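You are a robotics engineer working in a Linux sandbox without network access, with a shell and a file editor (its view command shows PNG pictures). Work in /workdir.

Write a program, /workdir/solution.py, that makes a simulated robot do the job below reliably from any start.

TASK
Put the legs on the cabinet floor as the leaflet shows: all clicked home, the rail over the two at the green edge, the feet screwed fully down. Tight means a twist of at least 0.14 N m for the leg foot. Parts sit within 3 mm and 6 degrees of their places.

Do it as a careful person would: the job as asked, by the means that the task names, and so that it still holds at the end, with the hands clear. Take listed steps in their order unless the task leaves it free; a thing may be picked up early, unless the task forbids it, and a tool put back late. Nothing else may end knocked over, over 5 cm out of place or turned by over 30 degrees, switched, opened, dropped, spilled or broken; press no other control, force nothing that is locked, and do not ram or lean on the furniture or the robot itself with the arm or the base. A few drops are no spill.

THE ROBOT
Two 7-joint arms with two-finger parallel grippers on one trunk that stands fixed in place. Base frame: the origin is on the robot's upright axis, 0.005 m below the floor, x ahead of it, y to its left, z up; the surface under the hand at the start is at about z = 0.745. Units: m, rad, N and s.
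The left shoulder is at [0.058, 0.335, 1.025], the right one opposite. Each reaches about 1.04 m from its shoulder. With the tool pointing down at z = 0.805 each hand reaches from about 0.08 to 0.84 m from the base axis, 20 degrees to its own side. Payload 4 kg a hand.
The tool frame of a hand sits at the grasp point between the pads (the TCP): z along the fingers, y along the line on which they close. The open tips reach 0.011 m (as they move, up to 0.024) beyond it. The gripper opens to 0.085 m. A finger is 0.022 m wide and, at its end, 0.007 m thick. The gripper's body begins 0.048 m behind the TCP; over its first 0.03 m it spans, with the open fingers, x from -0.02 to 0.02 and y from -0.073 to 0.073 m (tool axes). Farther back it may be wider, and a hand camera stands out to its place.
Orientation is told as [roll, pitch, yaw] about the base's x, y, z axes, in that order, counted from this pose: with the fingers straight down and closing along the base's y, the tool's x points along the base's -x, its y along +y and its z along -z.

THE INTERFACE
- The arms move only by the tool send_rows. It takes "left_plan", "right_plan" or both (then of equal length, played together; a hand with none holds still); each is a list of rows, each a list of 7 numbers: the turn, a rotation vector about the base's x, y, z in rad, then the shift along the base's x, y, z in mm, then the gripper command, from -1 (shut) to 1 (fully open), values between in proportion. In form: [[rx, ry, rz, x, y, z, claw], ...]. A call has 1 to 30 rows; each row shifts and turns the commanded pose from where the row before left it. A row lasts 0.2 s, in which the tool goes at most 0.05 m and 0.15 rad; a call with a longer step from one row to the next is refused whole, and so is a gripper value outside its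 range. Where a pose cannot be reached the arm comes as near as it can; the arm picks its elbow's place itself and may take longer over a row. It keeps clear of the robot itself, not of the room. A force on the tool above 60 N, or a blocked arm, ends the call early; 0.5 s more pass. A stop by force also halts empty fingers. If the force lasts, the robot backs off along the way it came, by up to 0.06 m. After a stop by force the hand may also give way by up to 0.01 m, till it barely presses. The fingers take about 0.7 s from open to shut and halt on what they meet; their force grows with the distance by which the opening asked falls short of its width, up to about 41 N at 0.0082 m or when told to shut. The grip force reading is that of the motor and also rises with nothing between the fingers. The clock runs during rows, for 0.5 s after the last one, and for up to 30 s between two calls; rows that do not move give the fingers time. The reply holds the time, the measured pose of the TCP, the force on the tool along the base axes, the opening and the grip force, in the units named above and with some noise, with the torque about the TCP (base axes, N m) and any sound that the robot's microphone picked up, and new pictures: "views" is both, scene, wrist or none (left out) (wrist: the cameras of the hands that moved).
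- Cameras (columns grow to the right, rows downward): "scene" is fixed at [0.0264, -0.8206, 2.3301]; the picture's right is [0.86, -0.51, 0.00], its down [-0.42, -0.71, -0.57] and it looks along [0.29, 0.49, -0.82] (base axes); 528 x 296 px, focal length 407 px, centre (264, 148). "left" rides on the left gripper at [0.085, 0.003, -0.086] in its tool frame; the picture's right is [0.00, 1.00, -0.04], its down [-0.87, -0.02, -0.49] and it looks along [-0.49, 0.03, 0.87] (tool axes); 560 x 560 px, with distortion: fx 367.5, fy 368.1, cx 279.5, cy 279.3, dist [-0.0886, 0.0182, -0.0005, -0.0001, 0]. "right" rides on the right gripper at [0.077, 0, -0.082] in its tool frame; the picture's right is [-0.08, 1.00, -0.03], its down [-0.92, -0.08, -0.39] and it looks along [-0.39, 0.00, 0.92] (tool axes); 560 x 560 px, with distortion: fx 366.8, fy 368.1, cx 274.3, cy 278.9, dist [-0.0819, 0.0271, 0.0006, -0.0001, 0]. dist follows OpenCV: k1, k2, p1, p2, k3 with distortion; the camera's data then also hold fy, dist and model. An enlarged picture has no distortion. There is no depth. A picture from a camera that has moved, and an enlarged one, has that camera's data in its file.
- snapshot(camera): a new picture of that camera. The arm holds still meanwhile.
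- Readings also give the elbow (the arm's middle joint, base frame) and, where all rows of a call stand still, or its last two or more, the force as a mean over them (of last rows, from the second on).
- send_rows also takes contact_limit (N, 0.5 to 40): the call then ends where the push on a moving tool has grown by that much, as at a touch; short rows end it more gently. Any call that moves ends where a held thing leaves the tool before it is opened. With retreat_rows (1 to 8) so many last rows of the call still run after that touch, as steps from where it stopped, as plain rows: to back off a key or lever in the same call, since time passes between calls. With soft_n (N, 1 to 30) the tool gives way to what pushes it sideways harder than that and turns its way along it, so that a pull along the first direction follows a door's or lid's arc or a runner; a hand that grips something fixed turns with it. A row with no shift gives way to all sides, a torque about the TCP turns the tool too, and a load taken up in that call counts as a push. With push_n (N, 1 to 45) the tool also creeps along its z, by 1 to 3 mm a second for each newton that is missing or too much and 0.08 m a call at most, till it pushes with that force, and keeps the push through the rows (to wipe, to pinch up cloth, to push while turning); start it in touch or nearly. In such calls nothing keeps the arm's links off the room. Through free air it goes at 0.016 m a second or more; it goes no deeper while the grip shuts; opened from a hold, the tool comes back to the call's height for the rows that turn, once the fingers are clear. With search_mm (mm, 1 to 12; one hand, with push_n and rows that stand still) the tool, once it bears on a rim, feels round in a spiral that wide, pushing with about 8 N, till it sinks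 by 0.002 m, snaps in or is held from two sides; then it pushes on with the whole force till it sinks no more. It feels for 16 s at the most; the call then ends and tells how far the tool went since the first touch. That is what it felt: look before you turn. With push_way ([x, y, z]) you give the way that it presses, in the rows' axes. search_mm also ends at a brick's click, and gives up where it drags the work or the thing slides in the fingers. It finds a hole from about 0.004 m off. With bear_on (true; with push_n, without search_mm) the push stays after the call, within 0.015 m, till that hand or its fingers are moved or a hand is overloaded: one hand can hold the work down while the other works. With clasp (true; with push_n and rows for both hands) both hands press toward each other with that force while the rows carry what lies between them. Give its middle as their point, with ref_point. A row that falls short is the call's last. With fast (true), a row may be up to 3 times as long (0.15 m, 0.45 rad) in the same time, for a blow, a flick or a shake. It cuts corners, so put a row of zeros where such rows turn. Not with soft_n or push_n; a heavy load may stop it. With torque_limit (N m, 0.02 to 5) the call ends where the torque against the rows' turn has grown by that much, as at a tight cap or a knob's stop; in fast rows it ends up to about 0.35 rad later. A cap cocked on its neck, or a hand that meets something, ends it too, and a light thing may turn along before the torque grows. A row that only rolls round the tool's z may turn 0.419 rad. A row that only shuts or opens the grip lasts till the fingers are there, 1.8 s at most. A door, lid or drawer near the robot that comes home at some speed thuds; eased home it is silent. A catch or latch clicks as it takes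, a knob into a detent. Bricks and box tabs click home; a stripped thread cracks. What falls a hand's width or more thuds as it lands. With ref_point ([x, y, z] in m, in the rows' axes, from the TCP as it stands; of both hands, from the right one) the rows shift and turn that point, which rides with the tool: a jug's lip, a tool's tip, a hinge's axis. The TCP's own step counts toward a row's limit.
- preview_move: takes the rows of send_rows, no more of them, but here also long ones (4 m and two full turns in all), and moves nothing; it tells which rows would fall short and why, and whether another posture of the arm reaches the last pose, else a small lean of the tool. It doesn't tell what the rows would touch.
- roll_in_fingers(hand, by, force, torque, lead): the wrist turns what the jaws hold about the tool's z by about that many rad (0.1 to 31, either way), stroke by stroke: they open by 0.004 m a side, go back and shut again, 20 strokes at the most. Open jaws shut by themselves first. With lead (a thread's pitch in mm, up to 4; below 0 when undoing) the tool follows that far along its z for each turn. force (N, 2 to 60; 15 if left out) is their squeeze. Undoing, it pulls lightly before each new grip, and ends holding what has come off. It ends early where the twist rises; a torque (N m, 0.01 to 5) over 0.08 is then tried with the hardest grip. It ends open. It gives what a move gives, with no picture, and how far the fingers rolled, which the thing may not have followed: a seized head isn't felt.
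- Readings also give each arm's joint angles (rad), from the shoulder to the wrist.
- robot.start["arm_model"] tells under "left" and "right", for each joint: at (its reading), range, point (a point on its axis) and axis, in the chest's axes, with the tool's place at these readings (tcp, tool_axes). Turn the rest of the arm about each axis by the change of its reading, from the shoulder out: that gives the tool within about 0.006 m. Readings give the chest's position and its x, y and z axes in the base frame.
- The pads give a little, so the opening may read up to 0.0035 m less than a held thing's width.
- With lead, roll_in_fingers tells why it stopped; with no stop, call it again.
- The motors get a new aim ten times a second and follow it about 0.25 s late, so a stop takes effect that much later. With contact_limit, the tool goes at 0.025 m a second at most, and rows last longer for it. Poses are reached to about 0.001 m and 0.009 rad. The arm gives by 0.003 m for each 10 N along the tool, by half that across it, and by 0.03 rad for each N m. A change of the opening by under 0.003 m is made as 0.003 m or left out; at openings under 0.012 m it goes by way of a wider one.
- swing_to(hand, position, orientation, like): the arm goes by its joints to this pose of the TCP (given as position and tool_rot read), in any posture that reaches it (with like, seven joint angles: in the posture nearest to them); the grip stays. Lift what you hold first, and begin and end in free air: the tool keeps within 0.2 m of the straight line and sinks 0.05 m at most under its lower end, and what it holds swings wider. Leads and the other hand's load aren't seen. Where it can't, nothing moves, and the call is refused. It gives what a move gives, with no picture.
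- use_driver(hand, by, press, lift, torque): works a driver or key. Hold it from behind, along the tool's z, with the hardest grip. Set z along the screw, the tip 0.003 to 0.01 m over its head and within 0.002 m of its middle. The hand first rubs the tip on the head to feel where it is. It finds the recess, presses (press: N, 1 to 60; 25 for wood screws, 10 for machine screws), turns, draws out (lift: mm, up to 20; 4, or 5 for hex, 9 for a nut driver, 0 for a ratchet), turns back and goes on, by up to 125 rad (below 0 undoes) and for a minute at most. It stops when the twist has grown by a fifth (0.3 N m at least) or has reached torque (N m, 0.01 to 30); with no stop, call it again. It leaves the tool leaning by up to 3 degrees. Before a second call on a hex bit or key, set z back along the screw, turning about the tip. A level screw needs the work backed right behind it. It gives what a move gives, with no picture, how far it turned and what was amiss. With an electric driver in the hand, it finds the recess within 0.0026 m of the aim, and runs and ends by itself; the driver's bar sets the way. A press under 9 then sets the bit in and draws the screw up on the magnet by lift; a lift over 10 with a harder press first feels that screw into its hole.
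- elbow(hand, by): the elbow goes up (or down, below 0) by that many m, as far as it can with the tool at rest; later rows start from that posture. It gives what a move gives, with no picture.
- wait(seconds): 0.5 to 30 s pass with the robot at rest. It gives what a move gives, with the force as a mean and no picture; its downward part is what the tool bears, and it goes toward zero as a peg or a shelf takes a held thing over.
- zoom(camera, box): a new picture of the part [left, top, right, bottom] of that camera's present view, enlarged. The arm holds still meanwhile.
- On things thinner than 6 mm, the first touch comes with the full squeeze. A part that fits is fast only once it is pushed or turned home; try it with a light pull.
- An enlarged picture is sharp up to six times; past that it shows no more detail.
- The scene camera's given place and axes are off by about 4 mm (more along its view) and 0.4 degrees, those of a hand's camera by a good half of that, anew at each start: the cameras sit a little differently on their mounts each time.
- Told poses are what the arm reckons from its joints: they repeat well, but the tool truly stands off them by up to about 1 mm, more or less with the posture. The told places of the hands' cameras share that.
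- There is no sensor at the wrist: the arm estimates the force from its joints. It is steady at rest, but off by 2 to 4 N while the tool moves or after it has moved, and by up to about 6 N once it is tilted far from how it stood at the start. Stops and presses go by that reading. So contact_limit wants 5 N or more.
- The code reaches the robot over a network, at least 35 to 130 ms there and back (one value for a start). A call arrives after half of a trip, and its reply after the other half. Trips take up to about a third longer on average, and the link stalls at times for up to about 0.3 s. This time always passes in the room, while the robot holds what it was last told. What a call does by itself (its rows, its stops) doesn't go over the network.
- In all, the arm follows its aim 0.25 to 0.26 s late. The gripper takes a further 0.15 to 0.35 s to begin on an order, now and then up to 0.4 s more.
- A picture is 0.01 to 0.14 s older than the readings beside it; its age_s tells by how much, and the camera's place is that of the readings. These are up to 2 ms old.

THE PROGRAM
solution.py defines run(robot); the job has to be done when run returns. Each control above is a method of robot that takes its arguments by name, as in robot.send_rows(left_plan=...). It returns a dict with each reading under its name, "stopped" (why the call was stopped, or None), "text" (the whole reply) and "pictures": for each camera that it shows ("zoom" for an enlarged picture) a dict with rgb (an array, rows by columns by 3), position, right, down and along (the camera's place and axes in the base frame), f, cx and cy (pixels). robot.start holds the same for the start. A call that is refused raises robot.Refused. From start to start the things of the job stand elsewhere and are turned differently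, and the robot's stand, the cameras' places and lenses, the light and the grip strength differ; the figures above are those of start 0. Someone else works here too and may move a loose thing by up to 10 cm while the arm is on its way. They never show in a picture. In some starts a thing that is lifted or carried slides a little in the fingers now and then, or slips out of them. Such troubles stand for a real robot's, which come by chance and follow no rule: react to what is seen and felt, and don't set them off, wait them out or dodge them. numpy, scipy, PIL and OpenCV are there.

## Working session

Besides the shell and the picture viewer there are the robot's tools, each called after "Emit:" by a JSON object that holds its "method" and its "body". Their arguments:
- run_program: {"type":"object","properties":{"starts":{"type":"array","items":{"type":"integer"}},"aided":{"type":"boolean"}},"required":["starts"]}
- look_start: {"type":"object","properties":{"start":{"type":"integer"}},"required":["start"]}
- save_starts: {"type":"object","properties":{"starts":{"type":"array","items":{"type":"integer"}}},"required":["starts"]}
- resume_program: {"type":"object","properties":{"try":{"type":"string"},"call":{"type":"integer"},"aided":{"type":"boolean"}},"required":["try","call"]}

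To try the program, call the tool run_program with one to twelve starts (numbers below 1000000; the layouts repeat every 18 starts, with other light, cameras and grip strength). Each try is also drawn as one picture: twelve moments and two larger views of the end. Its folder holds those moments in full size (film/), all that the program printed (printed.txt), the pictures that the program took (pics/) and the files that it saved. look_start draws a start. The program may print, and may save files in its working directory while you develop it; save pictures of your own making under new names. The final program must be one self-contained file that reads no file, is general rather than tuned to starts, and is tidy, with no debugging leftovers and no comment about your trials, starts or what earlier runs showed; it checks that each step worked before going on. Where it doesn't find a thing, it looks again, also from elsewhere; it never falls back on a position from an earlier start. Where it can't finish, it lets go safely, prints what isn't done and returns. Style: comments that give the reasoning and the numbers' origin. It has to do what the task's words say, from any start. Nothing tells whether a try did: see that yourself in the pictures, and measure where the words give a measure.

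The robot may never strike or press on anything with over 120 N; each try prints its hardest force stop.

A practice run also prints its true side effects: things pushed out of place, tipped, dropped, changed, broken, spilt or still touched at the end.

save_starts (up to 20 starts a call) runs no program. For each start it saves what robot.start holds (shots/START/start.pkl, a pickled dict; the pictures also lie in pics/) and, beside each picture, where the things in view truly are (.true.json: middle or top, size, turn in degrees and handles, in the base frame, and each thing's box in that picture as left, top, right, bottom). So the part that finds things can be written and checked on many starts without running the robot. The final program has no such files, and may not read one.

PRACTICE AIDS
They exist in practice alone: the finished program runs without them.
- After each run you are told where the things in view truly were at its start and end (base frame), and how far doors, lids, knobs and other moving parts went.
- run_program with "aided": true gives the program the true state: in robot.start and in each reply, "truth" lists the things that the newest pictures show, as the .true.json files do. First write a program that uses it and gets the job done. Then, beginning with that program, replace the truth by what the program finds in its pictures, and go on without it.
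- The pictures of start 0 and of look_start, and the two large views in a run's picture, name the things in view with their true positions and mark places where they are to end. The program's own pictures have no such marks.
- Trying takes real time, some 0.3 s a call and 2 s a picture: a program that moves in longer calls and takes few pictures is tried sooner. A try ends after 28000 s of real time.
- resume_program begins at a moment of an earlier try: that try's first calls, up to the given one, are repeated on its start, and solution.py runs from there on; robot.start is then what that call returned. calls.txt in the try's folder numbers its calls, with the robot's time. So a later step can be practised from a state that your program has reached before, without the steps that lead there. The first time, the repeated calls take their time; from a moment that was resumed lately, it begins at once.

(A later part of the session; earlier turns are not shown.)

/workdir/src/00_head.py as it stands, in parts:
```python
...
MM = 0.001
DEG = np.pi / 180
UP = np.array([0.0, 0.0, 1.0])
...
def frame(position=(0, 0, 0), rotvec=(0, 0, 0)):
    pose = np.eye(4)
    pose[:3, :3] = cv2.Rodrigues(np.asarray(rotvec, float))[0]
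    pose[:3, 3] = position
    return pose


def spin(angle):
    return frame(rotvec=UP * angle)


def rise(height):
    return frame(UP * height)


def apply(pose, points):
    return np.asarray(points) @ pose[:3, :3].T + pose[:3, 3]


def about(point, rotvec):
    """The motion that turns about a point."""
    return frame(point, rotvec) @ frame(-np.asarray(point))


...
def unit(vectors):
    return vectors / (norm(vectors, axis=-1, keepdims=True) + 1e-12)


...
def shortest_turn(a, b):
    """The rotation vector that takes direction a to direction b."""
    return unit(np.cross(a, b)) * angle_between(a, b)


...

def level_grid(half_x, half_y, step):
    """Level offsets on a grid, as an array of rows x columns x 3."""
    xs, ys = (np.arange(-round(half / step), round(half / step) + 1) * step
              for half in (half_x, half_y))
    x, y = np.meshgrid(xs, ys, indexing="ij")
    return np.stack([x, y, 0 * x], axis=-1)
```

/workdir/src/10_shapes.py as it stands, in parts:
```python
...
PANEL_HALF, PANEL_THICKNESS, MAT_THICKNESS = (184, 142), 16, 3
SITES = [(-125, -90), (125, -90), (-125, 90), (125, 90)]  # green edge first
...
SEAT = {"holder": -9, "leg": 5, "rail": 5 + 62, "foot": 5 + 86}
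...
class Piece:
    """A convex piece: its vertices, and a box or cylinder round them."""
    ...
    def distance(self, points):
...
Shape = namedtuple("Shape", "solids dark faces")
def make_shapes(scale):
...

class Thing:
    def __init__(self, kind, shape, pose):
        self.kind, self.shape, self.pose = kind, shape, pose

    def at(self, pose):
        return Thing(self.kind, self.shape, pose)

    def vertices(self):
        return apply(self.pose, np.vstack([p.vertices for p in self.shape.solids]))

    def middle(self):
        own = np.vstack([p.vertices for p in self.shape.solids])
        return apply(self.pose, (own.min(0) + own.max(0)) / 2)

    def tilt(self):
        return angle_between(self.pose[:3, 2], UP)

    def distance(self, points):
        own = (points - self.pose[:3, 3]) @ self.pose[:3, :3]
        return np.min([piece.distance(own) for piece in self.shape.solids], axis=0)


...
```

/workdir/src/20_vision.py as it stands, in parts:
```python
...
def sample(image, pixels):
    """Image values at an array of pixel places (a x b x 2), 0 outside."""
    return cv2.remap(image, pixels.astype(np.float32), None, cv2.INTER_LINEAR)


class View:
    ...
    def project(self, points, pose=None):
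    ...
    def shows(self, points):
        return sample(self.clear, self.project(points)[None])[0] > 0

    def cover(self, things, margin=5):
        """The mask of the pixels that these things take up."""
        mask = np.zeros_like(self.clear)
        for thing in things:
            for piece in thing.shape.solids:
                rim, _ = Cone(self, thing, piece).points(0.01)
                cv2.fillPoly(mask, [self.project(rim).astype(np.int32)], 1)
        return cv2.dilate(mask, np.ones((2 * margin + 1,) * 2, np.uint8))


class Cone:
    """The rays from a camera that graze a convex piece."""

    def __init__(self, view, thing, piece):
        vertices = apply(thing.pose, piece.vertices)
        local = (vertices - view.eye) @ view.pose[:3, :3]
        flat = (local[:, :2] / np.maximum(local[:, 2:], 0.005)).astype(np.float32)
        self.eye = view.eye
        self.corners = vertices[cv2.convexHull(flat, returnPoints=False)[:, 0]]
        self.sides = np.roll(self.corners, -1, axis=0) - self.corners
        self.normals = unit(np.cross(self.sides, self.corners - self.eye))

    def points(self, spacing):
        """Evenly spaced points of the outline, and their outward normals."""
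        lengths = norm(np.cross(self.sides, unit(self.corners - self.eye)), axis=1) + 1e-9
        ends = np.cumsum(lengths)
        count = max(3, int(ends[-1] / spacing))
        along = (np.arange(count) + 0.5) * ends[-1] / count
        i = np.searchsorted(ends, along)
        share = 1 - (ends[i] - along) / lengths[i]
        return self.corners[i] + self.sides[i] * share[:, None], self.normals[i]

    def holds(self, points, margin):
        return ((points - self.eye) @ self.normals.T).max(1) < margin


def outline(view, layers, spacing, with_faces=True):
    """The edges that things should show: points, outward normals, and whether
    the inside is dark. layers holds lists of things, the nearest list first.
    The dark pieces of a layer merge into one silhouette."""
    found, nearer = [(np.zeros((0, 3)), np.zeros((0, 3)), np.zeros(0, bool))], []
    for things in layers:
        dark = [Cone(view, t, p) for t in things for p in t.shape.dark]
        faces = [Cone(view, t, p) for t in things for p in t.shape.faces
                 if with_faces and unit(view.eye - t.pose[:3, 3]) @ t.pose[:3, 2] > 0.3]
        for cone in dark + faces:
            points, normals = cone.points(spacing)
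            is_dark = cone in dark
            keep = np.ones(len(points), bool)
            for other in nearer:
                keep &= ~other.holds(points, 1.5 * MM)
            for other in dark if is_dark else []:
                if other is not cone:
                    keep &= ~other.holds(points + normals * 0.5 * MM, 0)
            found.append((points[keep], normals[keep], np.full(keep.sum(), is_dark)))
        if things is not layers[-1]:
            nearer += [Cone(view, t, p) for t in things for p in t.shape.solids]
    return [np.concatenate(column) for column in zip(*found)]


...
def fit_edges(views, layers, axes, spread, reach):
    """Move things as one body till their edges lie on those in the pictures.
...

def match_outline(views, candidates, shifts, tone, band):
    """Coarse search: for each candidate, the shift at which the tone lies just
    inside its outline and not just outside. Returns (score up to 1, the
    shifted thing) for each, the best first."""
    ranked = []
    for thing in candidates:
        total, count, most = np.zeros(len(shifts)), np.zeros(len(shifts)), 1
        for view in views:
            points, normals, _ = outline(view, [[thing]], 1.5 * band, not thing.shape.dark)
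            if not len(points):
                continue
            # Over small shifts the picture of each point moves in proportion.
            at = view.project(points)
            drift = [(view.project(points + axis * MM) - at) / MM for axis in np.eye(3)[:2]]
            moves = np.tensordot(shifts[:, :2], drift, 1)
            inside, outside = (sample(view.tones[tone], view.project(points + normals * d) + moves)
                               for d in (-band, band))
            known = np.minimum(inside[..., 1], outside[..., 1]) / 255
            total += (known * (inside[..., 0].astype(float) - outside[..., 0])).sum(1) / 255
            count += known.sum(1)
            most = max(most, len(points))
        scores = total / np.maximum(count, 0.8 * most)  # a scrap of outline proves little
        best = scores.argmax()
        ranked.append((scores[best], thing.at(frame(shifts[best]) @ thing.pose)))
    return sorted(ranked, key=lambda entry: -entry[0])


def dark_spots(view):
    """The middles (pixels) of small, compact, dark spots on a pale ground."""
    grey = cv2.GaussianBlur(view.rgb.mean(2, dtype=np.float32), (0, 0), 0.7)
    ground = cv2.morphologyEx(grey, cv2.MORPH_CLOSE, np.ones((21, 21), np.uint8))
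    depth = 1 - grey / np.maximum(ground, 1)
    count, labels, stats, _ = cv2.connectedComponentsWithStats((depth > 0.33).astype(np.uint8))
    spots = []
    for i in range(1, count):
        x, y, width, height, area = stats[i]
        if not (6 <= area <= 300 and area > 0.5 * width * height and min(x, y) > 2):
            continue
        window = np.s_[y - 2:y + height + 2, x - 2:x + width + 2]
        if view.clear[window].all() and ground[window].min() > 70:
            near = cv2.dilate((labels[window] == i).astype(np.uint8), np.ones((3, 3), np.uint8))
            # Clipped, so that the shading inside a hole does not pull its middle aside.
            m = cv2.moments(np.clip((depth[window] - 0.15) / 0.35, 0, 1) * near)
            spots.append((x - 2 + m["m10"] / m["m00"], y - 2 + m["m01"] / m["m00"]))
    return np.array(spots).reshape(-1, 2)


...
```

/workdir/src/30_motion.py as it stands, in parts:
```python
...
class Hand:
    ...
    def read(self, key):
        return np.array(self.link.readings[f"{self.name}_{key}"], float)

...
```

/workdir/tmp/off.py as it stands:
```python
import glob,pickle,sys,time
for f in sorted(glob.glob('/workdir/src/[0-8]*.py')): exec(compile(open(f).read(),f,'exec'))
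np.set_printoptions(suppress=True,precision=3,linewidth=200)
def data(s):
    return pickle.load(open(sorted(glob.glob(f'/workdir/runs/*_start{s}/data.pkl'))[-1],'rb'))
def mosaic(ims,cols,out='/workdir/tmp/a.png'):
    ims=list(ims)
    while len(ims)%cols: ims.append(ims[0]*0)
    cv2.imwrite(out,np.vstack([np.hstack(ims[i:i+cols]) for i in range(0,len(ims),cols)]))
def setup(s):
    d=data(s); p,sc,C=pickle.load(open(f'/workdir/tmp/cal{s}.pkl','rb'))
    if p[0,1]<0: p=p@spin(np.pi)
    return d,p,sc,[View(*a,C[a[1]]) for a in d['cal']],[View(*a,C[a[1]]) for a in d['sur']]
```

View /workdir/tmp/a.png

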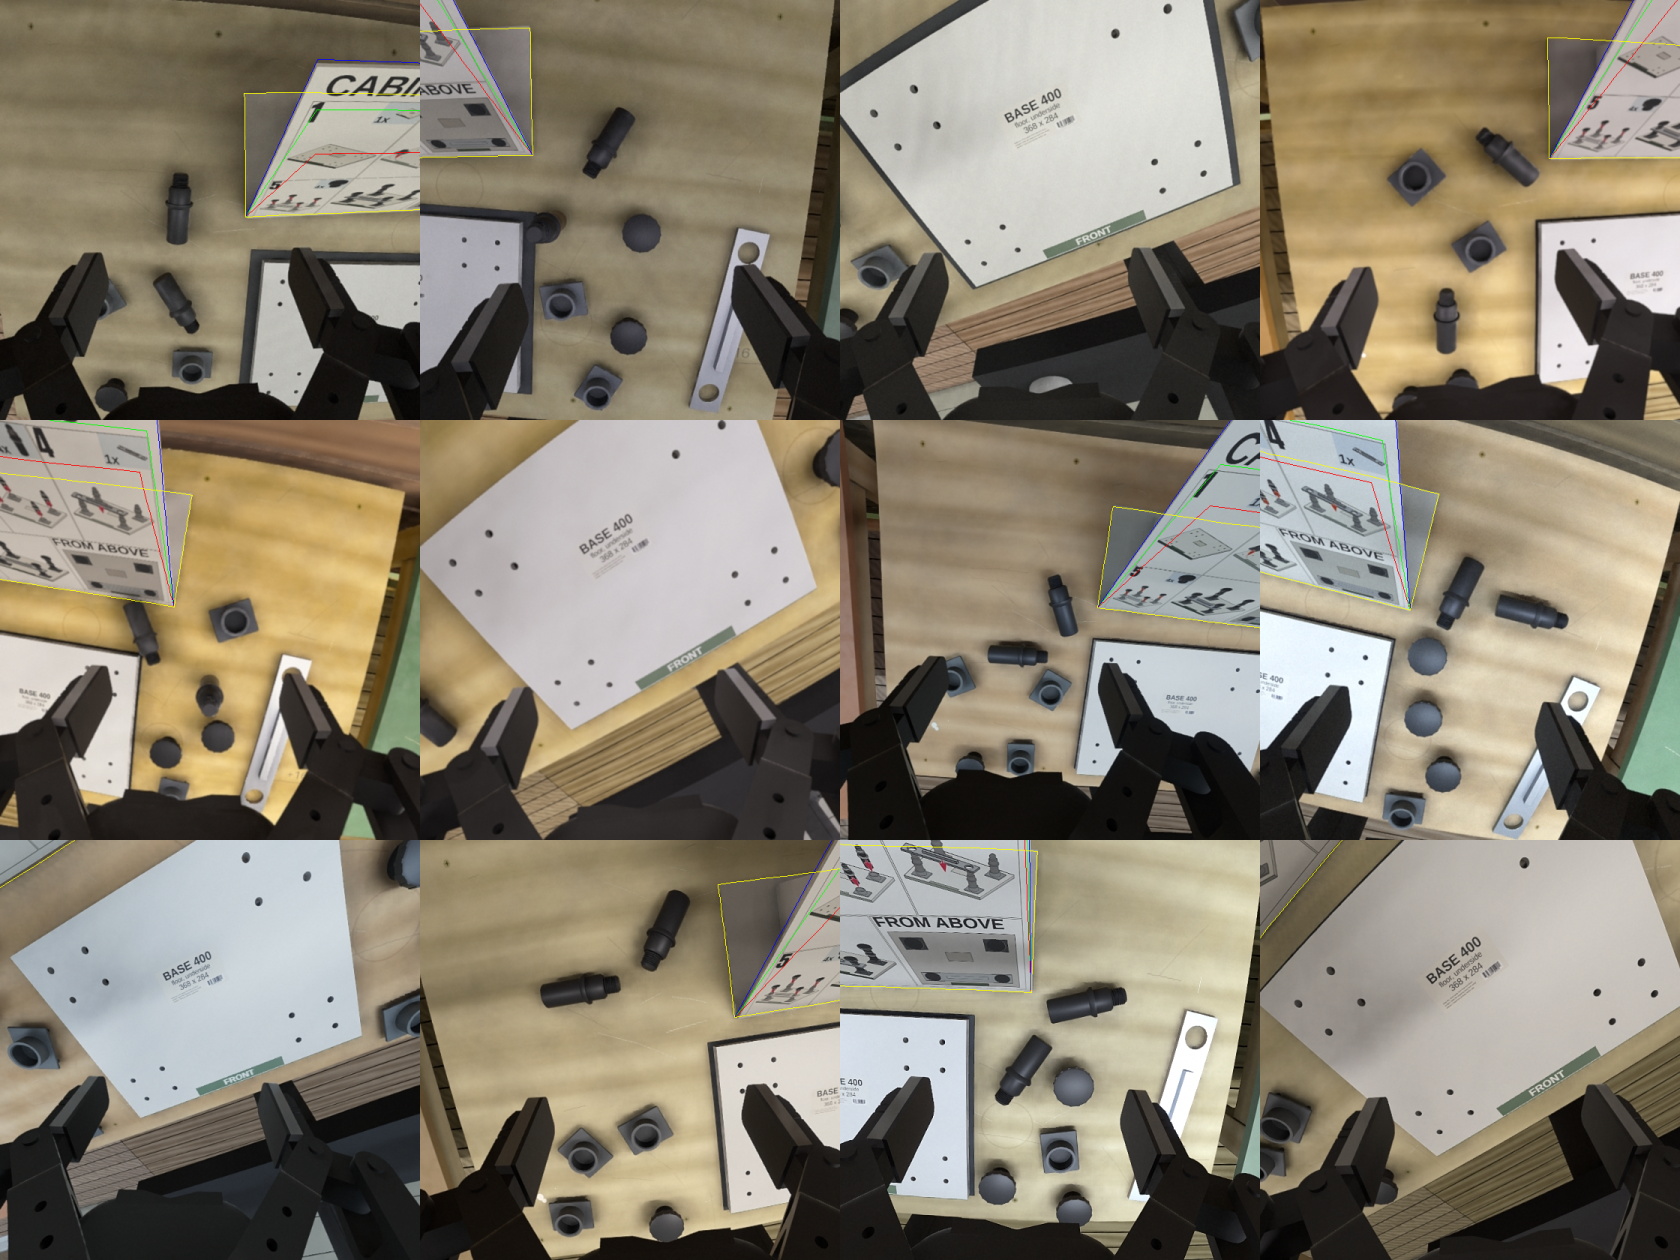

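```bash
cd /workdir && python3 - <<'EOF'
import re
p='src/00_head.py'; s=open(p).read()
s=s.replace('''def level_grid(''','''def ramp(values, zero, one):
    return np.clip((values - zero) / (one - zero), 0, 1)


def turns(step, whole=360):
    """Angles round the circle, step and whole in degrees."""
    return np.arange(0, whole, step) * DEG


def level_grid(''')
open(p,'w').write(s)

p='src/10_shapes.py'; s=open(p).read()
s=s.replace('''class Thing:''','''def leaflet_shape(scale):
    """An A3 sheet, y up its face from the lower edge, with the stand behind it."""
    corners = np.array(list(itertools.product((-0.21, 0.21), (0, 0.305), (0, -0.1)))) * scale
    return Shape([Piece(corners)], [], [Piece(corners[::2])])


class Thing:''')
s=s.replace('''    def tilt(self):''','''    def lowest(self):
        return self.vertices()[:, 2].min()

    def set_on(self, spot):
        """The thing, shifted so that it rests with its middle over this spot."""
        return self.at(frame(spot - np.append(self.middle()[:2], self.lowest())) @ self.pose)

    def tilt(self):''')
open(p,'w').write(s)

p='src/20_vision.py'; s=open(p).read()
a=s.index('    def cover(self'); b=s.index('class Cone')
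s=s[:a]+'''    def colour(self, points):
        """The median colour at those of the points that show."""
        pixels = self.project(points[self.shows(points)])
        return np.median(sample(self.rgb, pixels[None])[0] if len(pixels) else self.rgb[0], axis=0)

    def sort_tones(self, wood, known):
        """Make maps of what is "dark" plastic and of what is "pale", each with a
        mask that leaves out the gripper and the known things.

        The table's colour in this very picture cancels exposure and colour cast.
        The kit is grey, so it is bluer than the wood, which shadows are not."""
        ratio = (cv2.GaussianBlur(self.rgb.astype(np.float32), (0, 0), 1) + 3) / (wood + 3)
        red, blueness = ratio[..., 0], np.log(ratio[..., 2] / ratio[..., 0])
        dark = np.maximum(ramp(red, 0.45, 0.3), ramp(red, 0.9, 0.75) * ramp(blueness, 0.1, 0.22))
        pale = ramp(red, 0.5, 0.7) * ramp(blueness, 0.05, 0.12)
        hidden = np.zeros_like(self.clear)
        for thing in known:
            for piece in thing.shape.solids:
                rim, _ = Cone(self, thing, piece).points(5 * MM)
                cv2.fillPoly(hidden, [self.project(rim).astype(np.int32)], 1)
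        mask = self.clear * (1 - cv2.dilate(hidden, np.ones((5, 5), np.uint8)))
        self.tones = {name: (np.dstack([tone, mask]) * 255).astype(np.uint8)
                      for name, tone in (("dark", dark), ("pale", pale))}


'''+s[b:]
a=s.index('def match_outline'); b=s.index('def dark_spots')
s=s[:a]+'''def chart(views, grid, tone):
    """The mean tone at each point of a grid; one view alone counts for less."""
    tones, masks = np.moveaxis([sample(v.tones[tone], v.project(grid)) / 255 for v in views], -1, 0)
    return (tones * masks).sum(0) / np.maximum(masks.sum(0), 1.5)


def match_outline(views, candidates, band, shifts=np.zeros((1, 3))):
    """For each candidate, the shift at which its tone lies a band's width inside
    its outline and not outside. Returns (score up to 1, the shifted thing) for
    each, the best first."""
    ranked = []
    for thing in candidates:
        tone = "dark" if thing.shape.dark else "pale"
        total, count, most = np.zeros(len(shifts)), np.zeros(len(shifts)), 1
        for view in views:
            points, normals, _ = outline(view, [[thing]], 1.5 * band, tone == "pale")
            if not len(points):
                continue
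            inside, outside = (
                sample(view.tones[tone], view.project(points + normals * d + shifts[:, None]))
                for d in (-band, band))
            known = np.minimum(inside[..., 1], outside[..., 1]) / 255
            total += (known * (inside[..., 0].astype(float) - outside[..., 0])).sum(1) / 255
            count += known.sum(1)
            most = max(most, len(points))
        scores = total / np.maximum(count, 0.8 * most)  # a scrap of outline proves little
        best = scores.argmax()
        ranked.append((scores[best], thing.at(frame(shifts[best]) @ thing.pose)))
    return sorted(ranked, key=lambda entry: -entry[0])


'''+s[b:]
open(p,'w').write(s)
EOF
cat > src/40_bench.py <<'EOF'
# -------------------------------------------------------------- the table

ORDER = ("holder", "leg", "rail", "foot")  # the leaflet's steps
PLACES = {"holder": SITES, "leg": SITES, "rail": [(0, SITES[0][1])], "foot": SITES}
# How a part can rest, from the faces of its hull: (tilt of its axis, turn about
# that axis) in degrees. The second list holds what only a fall brings about.
RESTS = ([("holder", 0, 0), ("leg", 0, 0), ("leg", 86, 0), ("foot", 0, 0)],
         [("holder", 63, 0), ("holder", 107, 0), ("holder", 124, 90), ("holder", 180, 0),
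          ("foot", 62, 0), ("foot", 90, 0), ("foot", 180, 0)])
LIKELY, CERTAIN = 0.55, 0.85  # outline scores: a wrong shape reaches about a half


class Bench:
    """What is known of the things on the table."""

    def __init__(self, panel_pose, scale):
        self.scale, self.shapes = scale, make_shapes(scale)
        self.panel = self.thing("panel", panel_pose)
        self.table = panel_pose[2, 3] - (PANEL_THICKNESS * scale + MAT_THICKNESS) * MM
        # The work area: y away from the robot, x along the table's front edge.
        self.area = panel_pose @ rise(self.table - panel_pose[2, 3])
        self.area = self.area @ spin(np.pi * (panel_pose[0, 1] < 0))
        self.leaflet = []  # none or one
        self.loose = []
        self.placed = set()  # (kind, site) of the parts that sit at their places
        self.fast = set()  # those of them that have clicked home or are tight

    def thing(self, kind, pose):
        return Thing(kind, self.shapes[kind], pose)

    def seat(self, kind, site):
        """A part as it sits when it is home."""
        offset = np.array([*site, SEAT[kind]]) * self.scale * MM
        return self.thing(kind, self.panel.pose @ frame(offset))

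    def mounted(self):
        return [self.seat(*entry) for entry in sorted(self.placed)]

    def open_sites(self, kind):
        return [site for site in PLACES[kind] if (kind, site) not in self.placed]

    def grounded(self, points):
        """The points, brought to the height of the panel or the table under them."""
        own = apply(inv(self.panel.pose), points)[..., :2] / (self.scale * MM)
        height = np.where((np.abs(own) < PANEL_HALF).all(-1), self.panel.pose[2, 3], self.table)
        return np.concatenate([points[..., :2], height[..., None]], axis=-1)

    def grid(self, step):
        """Points over the whole top of the table, which is some 1.25 x 0.72 m."""
        return self.grounded(apply(self.area, level_grid(0.68, 0.4, step) + (0, 0.14, 0)))

    def sort_tones(self, views, known=()):
        beside = level_grid(0.56, 0.28, 0.01).reshape(-1, 3) + (0, 0.11, 0)
        wood = apply(self.area, beside[np.abs(beside[:, 0]) > 0.24])
        for view in views:
            view.sort_tones(view.colour(wood), [*self.leaflet, *self.mounted(), *known])

    def find_green_edge(self, views):
        """Turn the panel's frame so that the green label, 11 mm from an edge, is at -y."""
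        label = (level_grid(55, 4, 2).reshape(-1, 3) + (0, 11 - PANEL_HALF[1], 0)) * self.scale * MM

        def greenness(pose):
            points = apply(pose, label)
            colours = [view.colour(points) for view in views if view.shows(points).mean() > 0.3]
            return np.median(np.log(np.add(colours, 3)) @ (-1, 2, -1)) if colours else 0

        self.panel.pose = max(self.panel.pose, self.panel.pose @ spin(np.pi), key=greenness)

    def find_leaflet(self, views):
        """The leaflet stands on the table, leaning back by 30 degrees."""
        def sheet(position, yaw, scale=1.0):
            pose = frame(position, UP * yaw) @ frame(rotvec=(60 * DEG, 0, 0))
            return Thing("leaflet", leaflet_shape(scale), pose)

        self.leaflet = []
        self.sort_tones(views, [self.panel])
        rough = [sheet((0.8, 0, self.table), yaw) for yaw in np.arange(-120, -59, 6) * DEG]
        found = match_outline(views, rough, 0.025, level_grid(0.2, 0.45, 0.02).reshape(-1, 3))[0][1]
        yaw = np.arctan2(found.pose[1, 0], found.pose[0, 0])
        fine = [sheet(found.pose[:3, 3], yaw + turn, scale)
                for turn in np.arange(-4, 5, 2) * DEG for scale in np.arange(0.925, 1.11, 0.03)]
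        score, found = match_outline(views, fine, 0.008,
                                     level_grid(0.03, 0.03, 0.005).reshape(-1, 3))[0]
        self.leaflet = [found] if score > LIKELY - 0.15 else []  # its print reaches near the edge
        note("leaflet", score)

    def refine(self, views, thing):
        """Fit a roughly placed part to the views. Returns (score, part)."""
        spread = [5 * MM, 5 * MM, 3 * MM, 4 * DEG, 4 * DEG, 10 * DEG]
        motion, _ = fit_edges(views, [[thing]], frame(thing.middle()), spread, 5 * MM)
        thing = thing.at(motion @ thing.pose)
        if thing.tilt() < (2 if thing.kind == "rail" else 5) * DEG:  # within the fit's scatter
            thing.pose = about(thing.middle(), shortest_turn(thing.pose[:3, 2], UP)) @ thing.pose
        return match_outline(views, [thing], 2 * MM)[0]

    def find_rail(self, views):
        self.sort_tones(views)
        grid = self.grid(0.012)
        spots = grid[chart(views, grid + UP * 0.009, "pale") > 0.4]
        spots = spots[self.panel.distance(spots) > 0.01]
        if not len(spots):
            return []
        rails = [self.thing("rail", spin(yaw)) for yaw in turns(7.5, 180)]
        found = match_outline(views, rails, 0.012, spots)[0][1]
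        rails = [found.at(found.pose @ spin(turn)) for turn in np.arange(-6, 7, 1.5) * DEG]
        found = match_outline(views, rails, 0.005, level_grid(0.016, 0.016, 0.004).reshape(-1, 3))
        return [self.refine(views, found[0][1])]

    def identify(self, views, spots):
        """The small part that best explains the dark patch over these spots: (score, part)."""
        middle = spots.mean(0)
        around = middle + level_grid(0.04, 0.04, 0.02).reshape(-1, 3) + UP * 0.02
        views = sorted(views, key=lambda v: norm(v.eye - middle) - v.shows(around).mean())[:4]
        results = []
        for rests in RESTS:
            for kind, tilt, turn in rests:
                yaws = turns(15) if tilt % 180 else turns(15, 180) if kind == "holder" else [0]
                lying = frame(rotvec=(tilt * DEG, 0, 0)) @ spin(turn * DEG)
                things = [self.thing(kind, spin(yaw) @ lying).set_on(np.zeros(3)) for yaw in yaws]
                ranked = match_outline(views, things, 4 * MM, spots)
                results += [self.refine(views, thing) for score, thing in ranked[:2]
                            if score > LIKELY]
            if any(score > CERTAIN for score, _ in results):
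                break
        return max(results, key=lambda entry: entry[0], default=(0, None))

    def find_small_parts(self, views, region):
        """Look for dark patches of a part's size at half a part's height."""
        self.sort_tones(views)
        grid = self.grid(4 * MM)
        dark = chart(views, grid + UP * 0.017, "dark")
        patches = cv2.GaussianBlur(dark, (0, 0), 2) - cv2.GaussianBlur(dark, (0, 0), 12)
        patches *= region(grid) * (cv2.GaussianBlur(dark, (0, 0), 2) > 0.6)
        found = []
        while patches.max() > 0.4:
            peak = grid[np.unravel_index(patches.argmax(), patches.shape)]
            near = (norm((grid - peak)[..., :2], axis=-1) < 0.045) & (patches > 0.3)
            score, thing = self.identify(views, grid[near])
            note("patch", peak, patches.max(), near.sum(), score, thing and thing.kind)
            if score > LIKELY and all(norm(thing.middle() - t.middle()) > 0.03 for _, t in found):
                found.append((score, thing))
                near = thing.distance(grid.reshape(-1, 3) + UP * 0.017).reshape(near.shape) < 0.012
            patches[near | (norm(grid - peak, axis=-1) < 0.01)] = 0
        return found

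    def find_parts(self, views, region):
        """Replace what is known of the loose parts in a region by what the views show."""
        found = self.find_small_parts(views, region)
        if self.open_sites("rail"):
            found += [entry for entry in self.find_rail(views) if entry[0] > LIKELY]
        found = [thing for _, thing in sorted(found, key=lambda entry: -entry[0])]
        found += [thing for thing in self.loose if not region(thing.middle())
                  and all(norm(thing.middle() - t.middle()) > 0.03 for t in found)]
        self.loose = [thing for kind in ORDER
                      for thing in [t for t in found if t.kind == kind][:len(self.open_sites(kind))]]


EOF
cat >> tmp/off.py <<'EOF'
VERB=False
def note(*a):
    if VERB: print(*[np.round(x,3) if isinstance(x,(float,np.ndarray,np.floating)) else x for x in a])
NAMES={'knock-in leg holder':'holder','cabinet leg':'leg','leg foot':'foot','plinth rail':'rail'}
def compare(loose,truth):
    out=[]; T=[t for t in truth if t['name'] in NAMES]; used=set()
    for t in T:
        k=NAMES[t['name']]; c=[x for x in loose if x.kind==k]
        if not c: out.append(f'MISSING {k} {t["centre"]}'); continue
        x=min(c,key=lambda x:norm(x.middle()-t['centre'])); e=(x.middle()-t['centre'])*1000
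        if norm(e)>15: out.append(f'MISSING {k} {t["centre"]}'); continue
        if id(x) in used: continue
        used.add(id(x)); dy=''
        if k in('holder','rail'): dy='|%.0f'%((np.degrees(np.arctan2(x.pose[1,0],x.pose[0,0]))-t['yaw']+90)%180-90)
        if abs(x.tilt()/DEG-t['tilt'])>2: dy+='|T%.0f'%(x.tilt()/DEG-t['tilt'])
        out.append('%s(%.0f,%.0f,%.0f%s)'%(k[0],*e,dy))
    out+=[f'EXTRA {x.kind} {x.middle()}' for x in loose if id(x) not in used]
    return ' '.join(out).replace('-0,','0,').replace('-0)','0)').replace('-0|','0|')
EOF
cat > tmp/t4.py <<'EOF'
import off
from off import *
off.VERB='-v' in sys.argv
for s in [int(a) for a in sys.argv[1:] if a!='-v']:
    d,p,sc,Vc,Vs=setup(s); B=Bench(p@spin(np.pi*(s%2)),sc); t=time.time()
    B.find_green_edge(Vc); B.find_leaflet(Vs); t1=time.time()
    T=[t for t in d['truth'].values() if t['name']=='leaflet'][0]; w,dp,h=T['size']; base=frame((*T['centre'][:2],T['foot_top_z'][0]),UP*T['yaw']*DEG)@frame((0,-dp/2,0))
    B.find_parts(Vs+Vc,lambda p:np.ones(p.shape[:-1],bool))
    print(s,'green',B.panel.pose[0,1]>0,'leaflet',[((l.pose[:3,3]-base[:3,3])*1000).round() for l in B.leaflet],[round(l.shape.solids[0].half[0]*2-w,3) for l in B.leaflet],'t %.1f %.1f'%(t1-t,time.time()-t1))
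    print('   ',compare(B.loose,d['truth'].values()),flush=True)
EOF
python3 tmp/t4.py 0 -v
```

```text
leaflet 0.344
patch [0.403 0.568 0.745] 0.782 129 0.602 foot
patch [ 0.719 -0.198  0.745] 0.772 134 0.82 foot
patch [ 0.559 -0.207  0.745] 0.763 126 0.826 foot
patch [ 0.863 -0.143  0.745] 0.75 125 0 None
patch [0.576 0.605 0.745] 0.75 196 0.922 holder
patch [0.364 0.44  0.745] 0.739 135 0.554 foot
patch [0.762 0.483 0.745] 0.739 158 0.826 leg
patch [ 0.443 -0.163  0.745] 0.727 197 0.857 holder
patch [0.583 0.461 0.745] 0.723 156 0.762 leg
patch [0.472 0.445 0.745] 0.721 186 0.818 holder
patch [ 0.821 -0.122  0.745] 0.713 62 0 None
patch [ 0.596 -0.111  0.745] 0.695 180 0.872 holder
patch [ 0.712 -0.066  0.745] 0.651 61 0 None
patch [ 0.432 -0.541  0.745] 0.584 43 0 None
patch [ 0.484 -0.537  0.745] 0.485 39 0 None
patch [ 1.015 -0.448  0.745] 0.432 165 0 None
0 green True leaflet [] [] t 1.3 21.6
    MISSING rail [0.587, -0.36, 0.755] h(1,1,0|1) h(0,0,0|0) h(0,0,0|1) h(-1,1,-2|2|T7) l(1,0,1) MISSING leg [0.712, -0.068, 0.796] l(0,-1,0) MISSING leg [0.834, -0.13, 0.765] f(1,0,0) f(0,0,1) f(1,-1,1) f(0,-1,0)
```

```bash
cd /workdir && cat >> tmp/off.py <<'EOF'
def draw(v,things,centre=None,half=60,size=300,tone=None):
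    c=v.project(things[0].middle() if centre is None else centre); k=size/(2*half)
    M=np.array([[k,0,size/2-k*c[0]],[0,k,size/2-k*c[1]]])
    src=v.rgb[:,:,::-1] if tone is None else np.dstack([v.tones[tone][...,0]]*2+[255-v.tones[tone][...,1]])
    im=cv2.warpAffine(np.ascontiguousarray(src),M,(size,size),flags=cv2.INTER_CUBIC)
    for t in things:
        P,N,D=outline(v,[[t]],0.003)
        if len(P):
          for a,b,d in zip(v.project(P)@M[:,:2].T+M[:,2],v.project(P+N*0.002)@M[:,:2].T+M[:,2],D):
            if abs(a).max()<1e4: cv2.circle(im,tuple((a*16).astype(int)),12,(0,0,255) if d else (0,255,0),-1,cv2.LINE_AA,4)
    return im
EOF
cat > tmp/t5.py <<'EOF'
from off import *
d,p,sc,Vc,Vs=setup(0); B=Bench(p,sc); V=Vs+Vc; B.sort_tones(V); ims=[]
for th in [B.thing('foot',frame((0.403,0.564,0.745))),B.thing('foot',frame((0.719,-0.197,0.745))),B.thing('leg',frame((0.712,-0.068,0.745))),B.thing('rail',frame((0.587,-0.36,0.745),UP*177*DEG))]:
    m=th.middle(); around = m + level_grid(0.04, 0.04, 0.02).reshape(-1, 3)
    vs=sorted(V, key=lambda v: norm(v.eye - m) - v.shows(around).mean())[:4]
    print([round(match_outline([v],[th],b)[0][0],2) for b in (0.002,0.004) for v in vs])
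    ims+=[draw(v,[th],half=50 if th.kind!='rail' else 150,size=230,tone=t) for t in (None,'dark' if th.kind!='rail' else 'pale') for v in vs]
mosaic(ims,8)
EOF
python3 tmp/t5.py
```

```text
[np.float64(0.61), np.float64(0.63), np.float64(0.56), np.float64(0.56), np.float64(0.99), np.float64(0.96), np.float64(0.96), np.float64(0.94)]
[np.float64(0.87), np.float64(0.93), np.float64(0.81), np.float64(0.8), np.float64(0.98), np.float64(1.0), np.float64(1.0), np.float64(1.0)]
[np.float64(0.59), np.float64(0.38), np.float64(0.6), np.float64(0.58), np.float64(0.77), np.float64(0.42), np.float64(0.92), np.float64(0.89)]
[np.float64(0.27), np.float64(0.25), np.float64(0.43), np.float64(0.29), np.float64(0.51), np.float64(0.52), np.float64(0.59), np.float64(0.54)]
```

View /workdir/tmp/a.png

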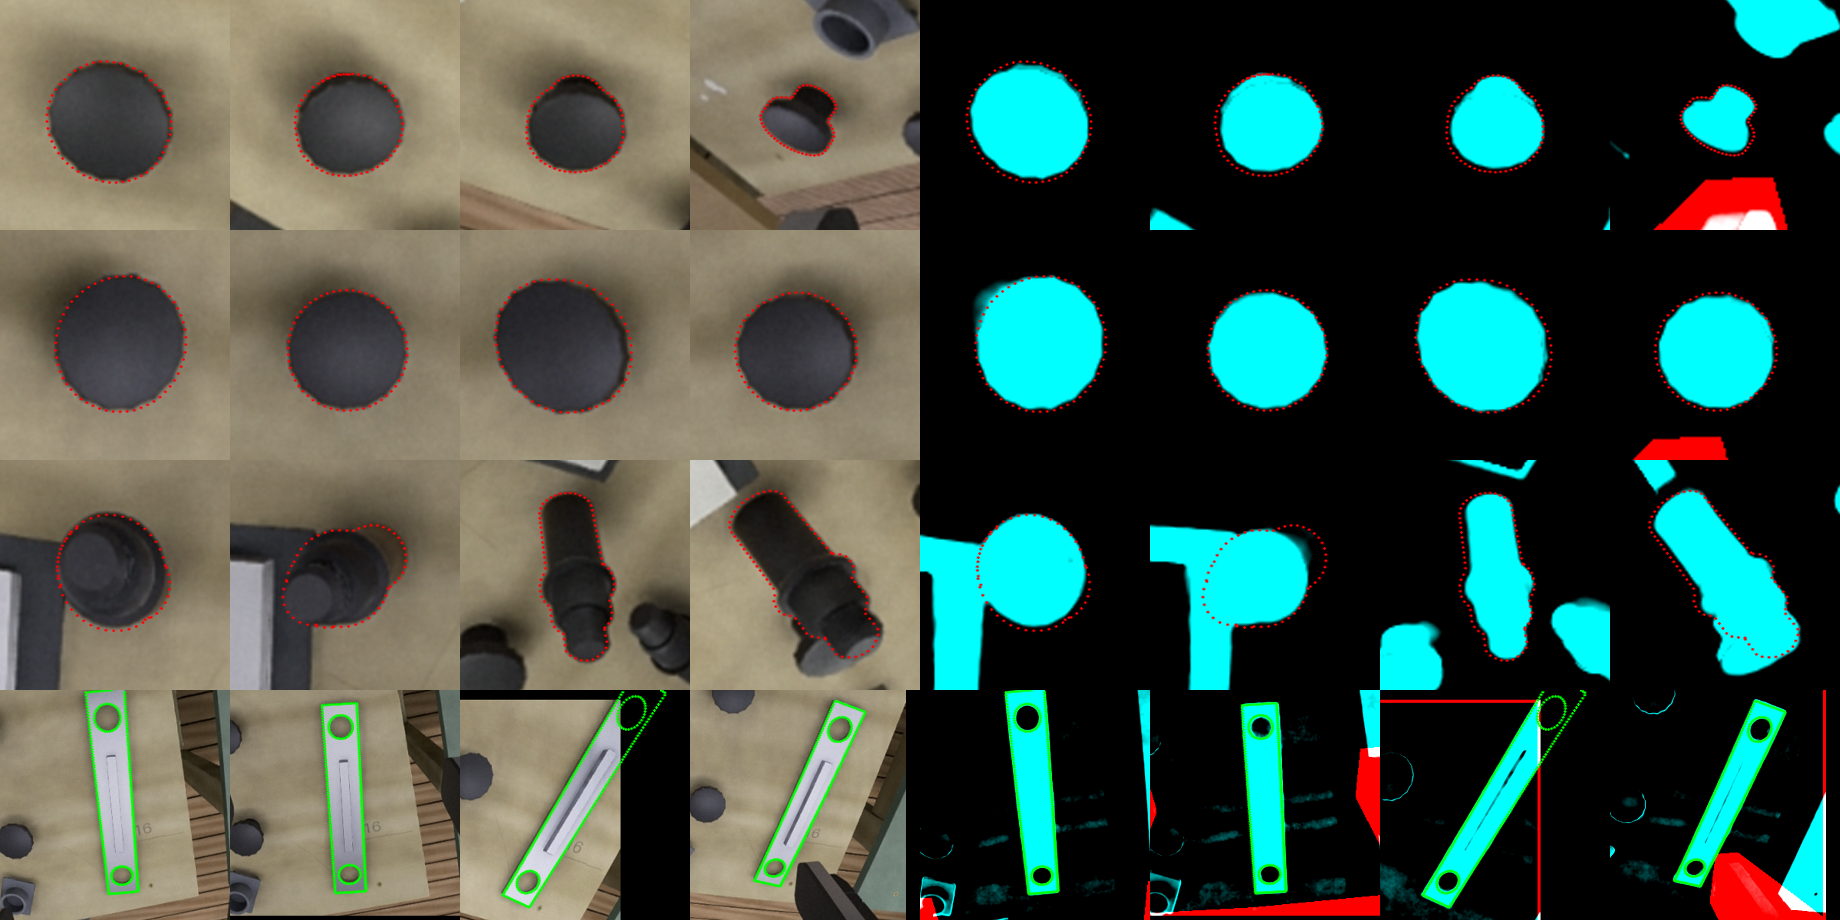

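```bash
cd /workdir && python3 - <<'EOF'
p='src/20_vision.py'; s=open(p).read()
s=s.replace("def outline(view, layers, spacing, with_faces=True):","def outline(view, layers, spacing, most_faces=None):")
s=s.replace('''for t in things for p in t.shape.faces
                 if with_faces and unit(''','''for t in things for p in t.shape.faces[:most_faces]
                 if unit(''')
s=s.replace('''1.5 * band, tone == "pale")''','''1.5 * band, int(tone == "pale"))''')
s=s.replace("ramp(red, 0.45, 0.3)","ramp(red, 0.55, 0.38)").replace("(0, 0), 1) + 3)","(0, 0), 0.8) + 3)")
open(p,'w').write(s)
p='src/40_bench.py'; s=open(p).read()
s=s.replace("return match_outline(views, [thing], 2 * MM)[0]","return match_outline(views, [thing], 3 * MM)[0]")
a=s.index("        for rests in RESTS:"); b=s.index("            if any(score > CERTAIN")
s=s[:a]+'''        for rests in RESTS:
            ranked = []
            for kind, tilt, turn in rests:
                yaws = turns(12) if tilt % 180 else turns(12, 180) if kind == "holder" else [0]
                lying = frame(rotvec=(tilt * DEG, 0, 0)) @ spin(turn * DEG)
                things = [self.thing(kind, spin(yaw) @ lying).set_on(np.zeros(3)) for yaw in yaws]
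                ranked += match_outline(views, things, 5 * MM, spots)[:2]
            least = max(max(score for score, _ in ranked) - 0.2, LIKELY - 0.15)
            results += [self.refine(views, thing) for score, thing in ranked if score > least]
'''+s[b:]
s=s.replace('''note("leaflet", score)''','''note("leaflet", score, found.pose[:3, 3])''')
s=s.replace('''        return [self.refine(views, found[0][1])]''','''        found = self.refine(views, found[0][1])
        note("rail", found[0])
        return [found]''')
s=s.replace('''        return max(results, key''','''        note("   ", [(t.kind, round(t.tilt() / DEG), round(float(s), 2)) for s, t in results])
        return max(results, key''')
open(p,'w').write(s)
EOF
python3 tmp/t4.py 0 -v
```

```text
leaflet 0.34 [0.76  0.205 0.745]
    [('foot', 0, 0.96)]
patch [0.403 0.568 0.745] 0.776 142 0.961 foot
    [('foot', 0, 0.96)]
patch [ 0.719 -0.202  0.745] 0.764 143 0.959 foot
    [('foot', 0, 0.99)]
patch [ 0.559 -0.207  0.745] 0.758 134 0.989 foot
    [('holder', 0, 0.98), ('holder', 0, 0.98)]
patch [0.576 0.605 0.745] 0.746 196 0.975 holder
    [('leg', 86, 0.8), ('leg', 87, 0.5), ('foot', 68, 0.29), ('foot', 63, 0.3), ('foot', 172, 0.3)]
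patch [ 0.867 -0.143  0.745] 0.746 135 0.802 leg
    [('leg', 86, 0.89), ('leg', 89, 0.54)]
patch [0.77  0.484 0.745] 0.729 160 0.891 leg
    [('foot', 0, 0.94)]
patch [0.364 0.44  0.745] 0.727 148 0.943 foot
    [('holder', 0, 0.92), ('holder', 0, 0.92)]
patch [ 0.443 -0.167  0.745] 0.721 201 0.92 holder
    [('holder', 0, 0.93), ('holder', 7, 0.9)]
patch [0.472 0.445 0.745] 0.714 186 0.928 holder
    [('leg', 86, 0.92), ('leg', 86, 0.92)]
patch [0.58  0.457 0.745] 0.711 158 0.921 leg
    [('holder', 0, 0.88), ('holder', 10, 0.52)]
patch [ 0.596 -0.111  0.745] 0.687 181 0.879 holder
    [('leg', 0, 0.73), ('holder', 63, 0.2), ('holder', 63, 0.22), ('holder', 125, 0.24)]
patch [ 0.712 -0.066  0.745] 0.685 75 0.734 leg
    []
patch [ 0.436 -0.541  0.745] 0.593 47 0 None
    []
patch [ 0.484 -0.537  0.745] 0.486 34 0 None
    []
patch [0.977 0.813 0.745] 0.427 22 0 None
    []
patch [ 1.015 -0.448  0.745] 0.403 129 0 None
rail 0.78
0 green True leaflet [] [] t 1.1 15.3
    r(0,0,-1|0) h(1,1,0|1) h(0,0,0|0) h(0,0,0|1) h(0,0,-1|1) l(1,0,1) l(1,0,0) l(0,0,0) l(0,0,-2) f(1,0,0) f(0,0,1) f(1,-1,1) f(0,-1,0)
```

```bash
cd /workdir && cat > tmp/t5.py <<'EOF'
from off import *
ims=[]
for s in (0,7):
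    d,p,sc,Vc,Vs=setup(s); B=Bench(p,sc); V=Vs; B.sort_tones(V,[B.panel])
    T=[t for t in d['truth'].values() if t['name']=='leaflet'][0]; w,dp,h=T['size']; base=frame((*T['centre'][:2],T['foot_top_z'][0]),UP*T['yaw']*DEG)@frame((0,-dp/2,0))
    th=Thing('leaflet',leaflet_shape(w/0.42),base@frame(rotvec=(60*DEG,0,0)))
    print([float(round(match_outline([v],[th],0.008)[0][0],2)) for v in V],[match_outline(V,[th],b)[0][0] for b in (0.008,0.025)])
    ims+=[draw(v,[th],centre=apply(v.pose,(0,0,1)),half=280,size=300,tone='pale') for v in V]
mosaic(ims,6)
EOF
python3 tmp/t5.py
```

```text
[0.0, 0.19, 0.0, 0.0, 0.06, 0.0, 0.0, 0.0, 0.21, 0.0, 0.0, 0.0] [np.float64(0.38800186741363213), np.float64(0.3126856803327391)]
[0.0, 0.21, 0.34, 0.21, 0.08, 0.0, 0.0, 0.24, 0.37, 0.0, 0.01, 0.0] [np.float64(0.734993083471718), np.float64(0.7144293614881851)]
```

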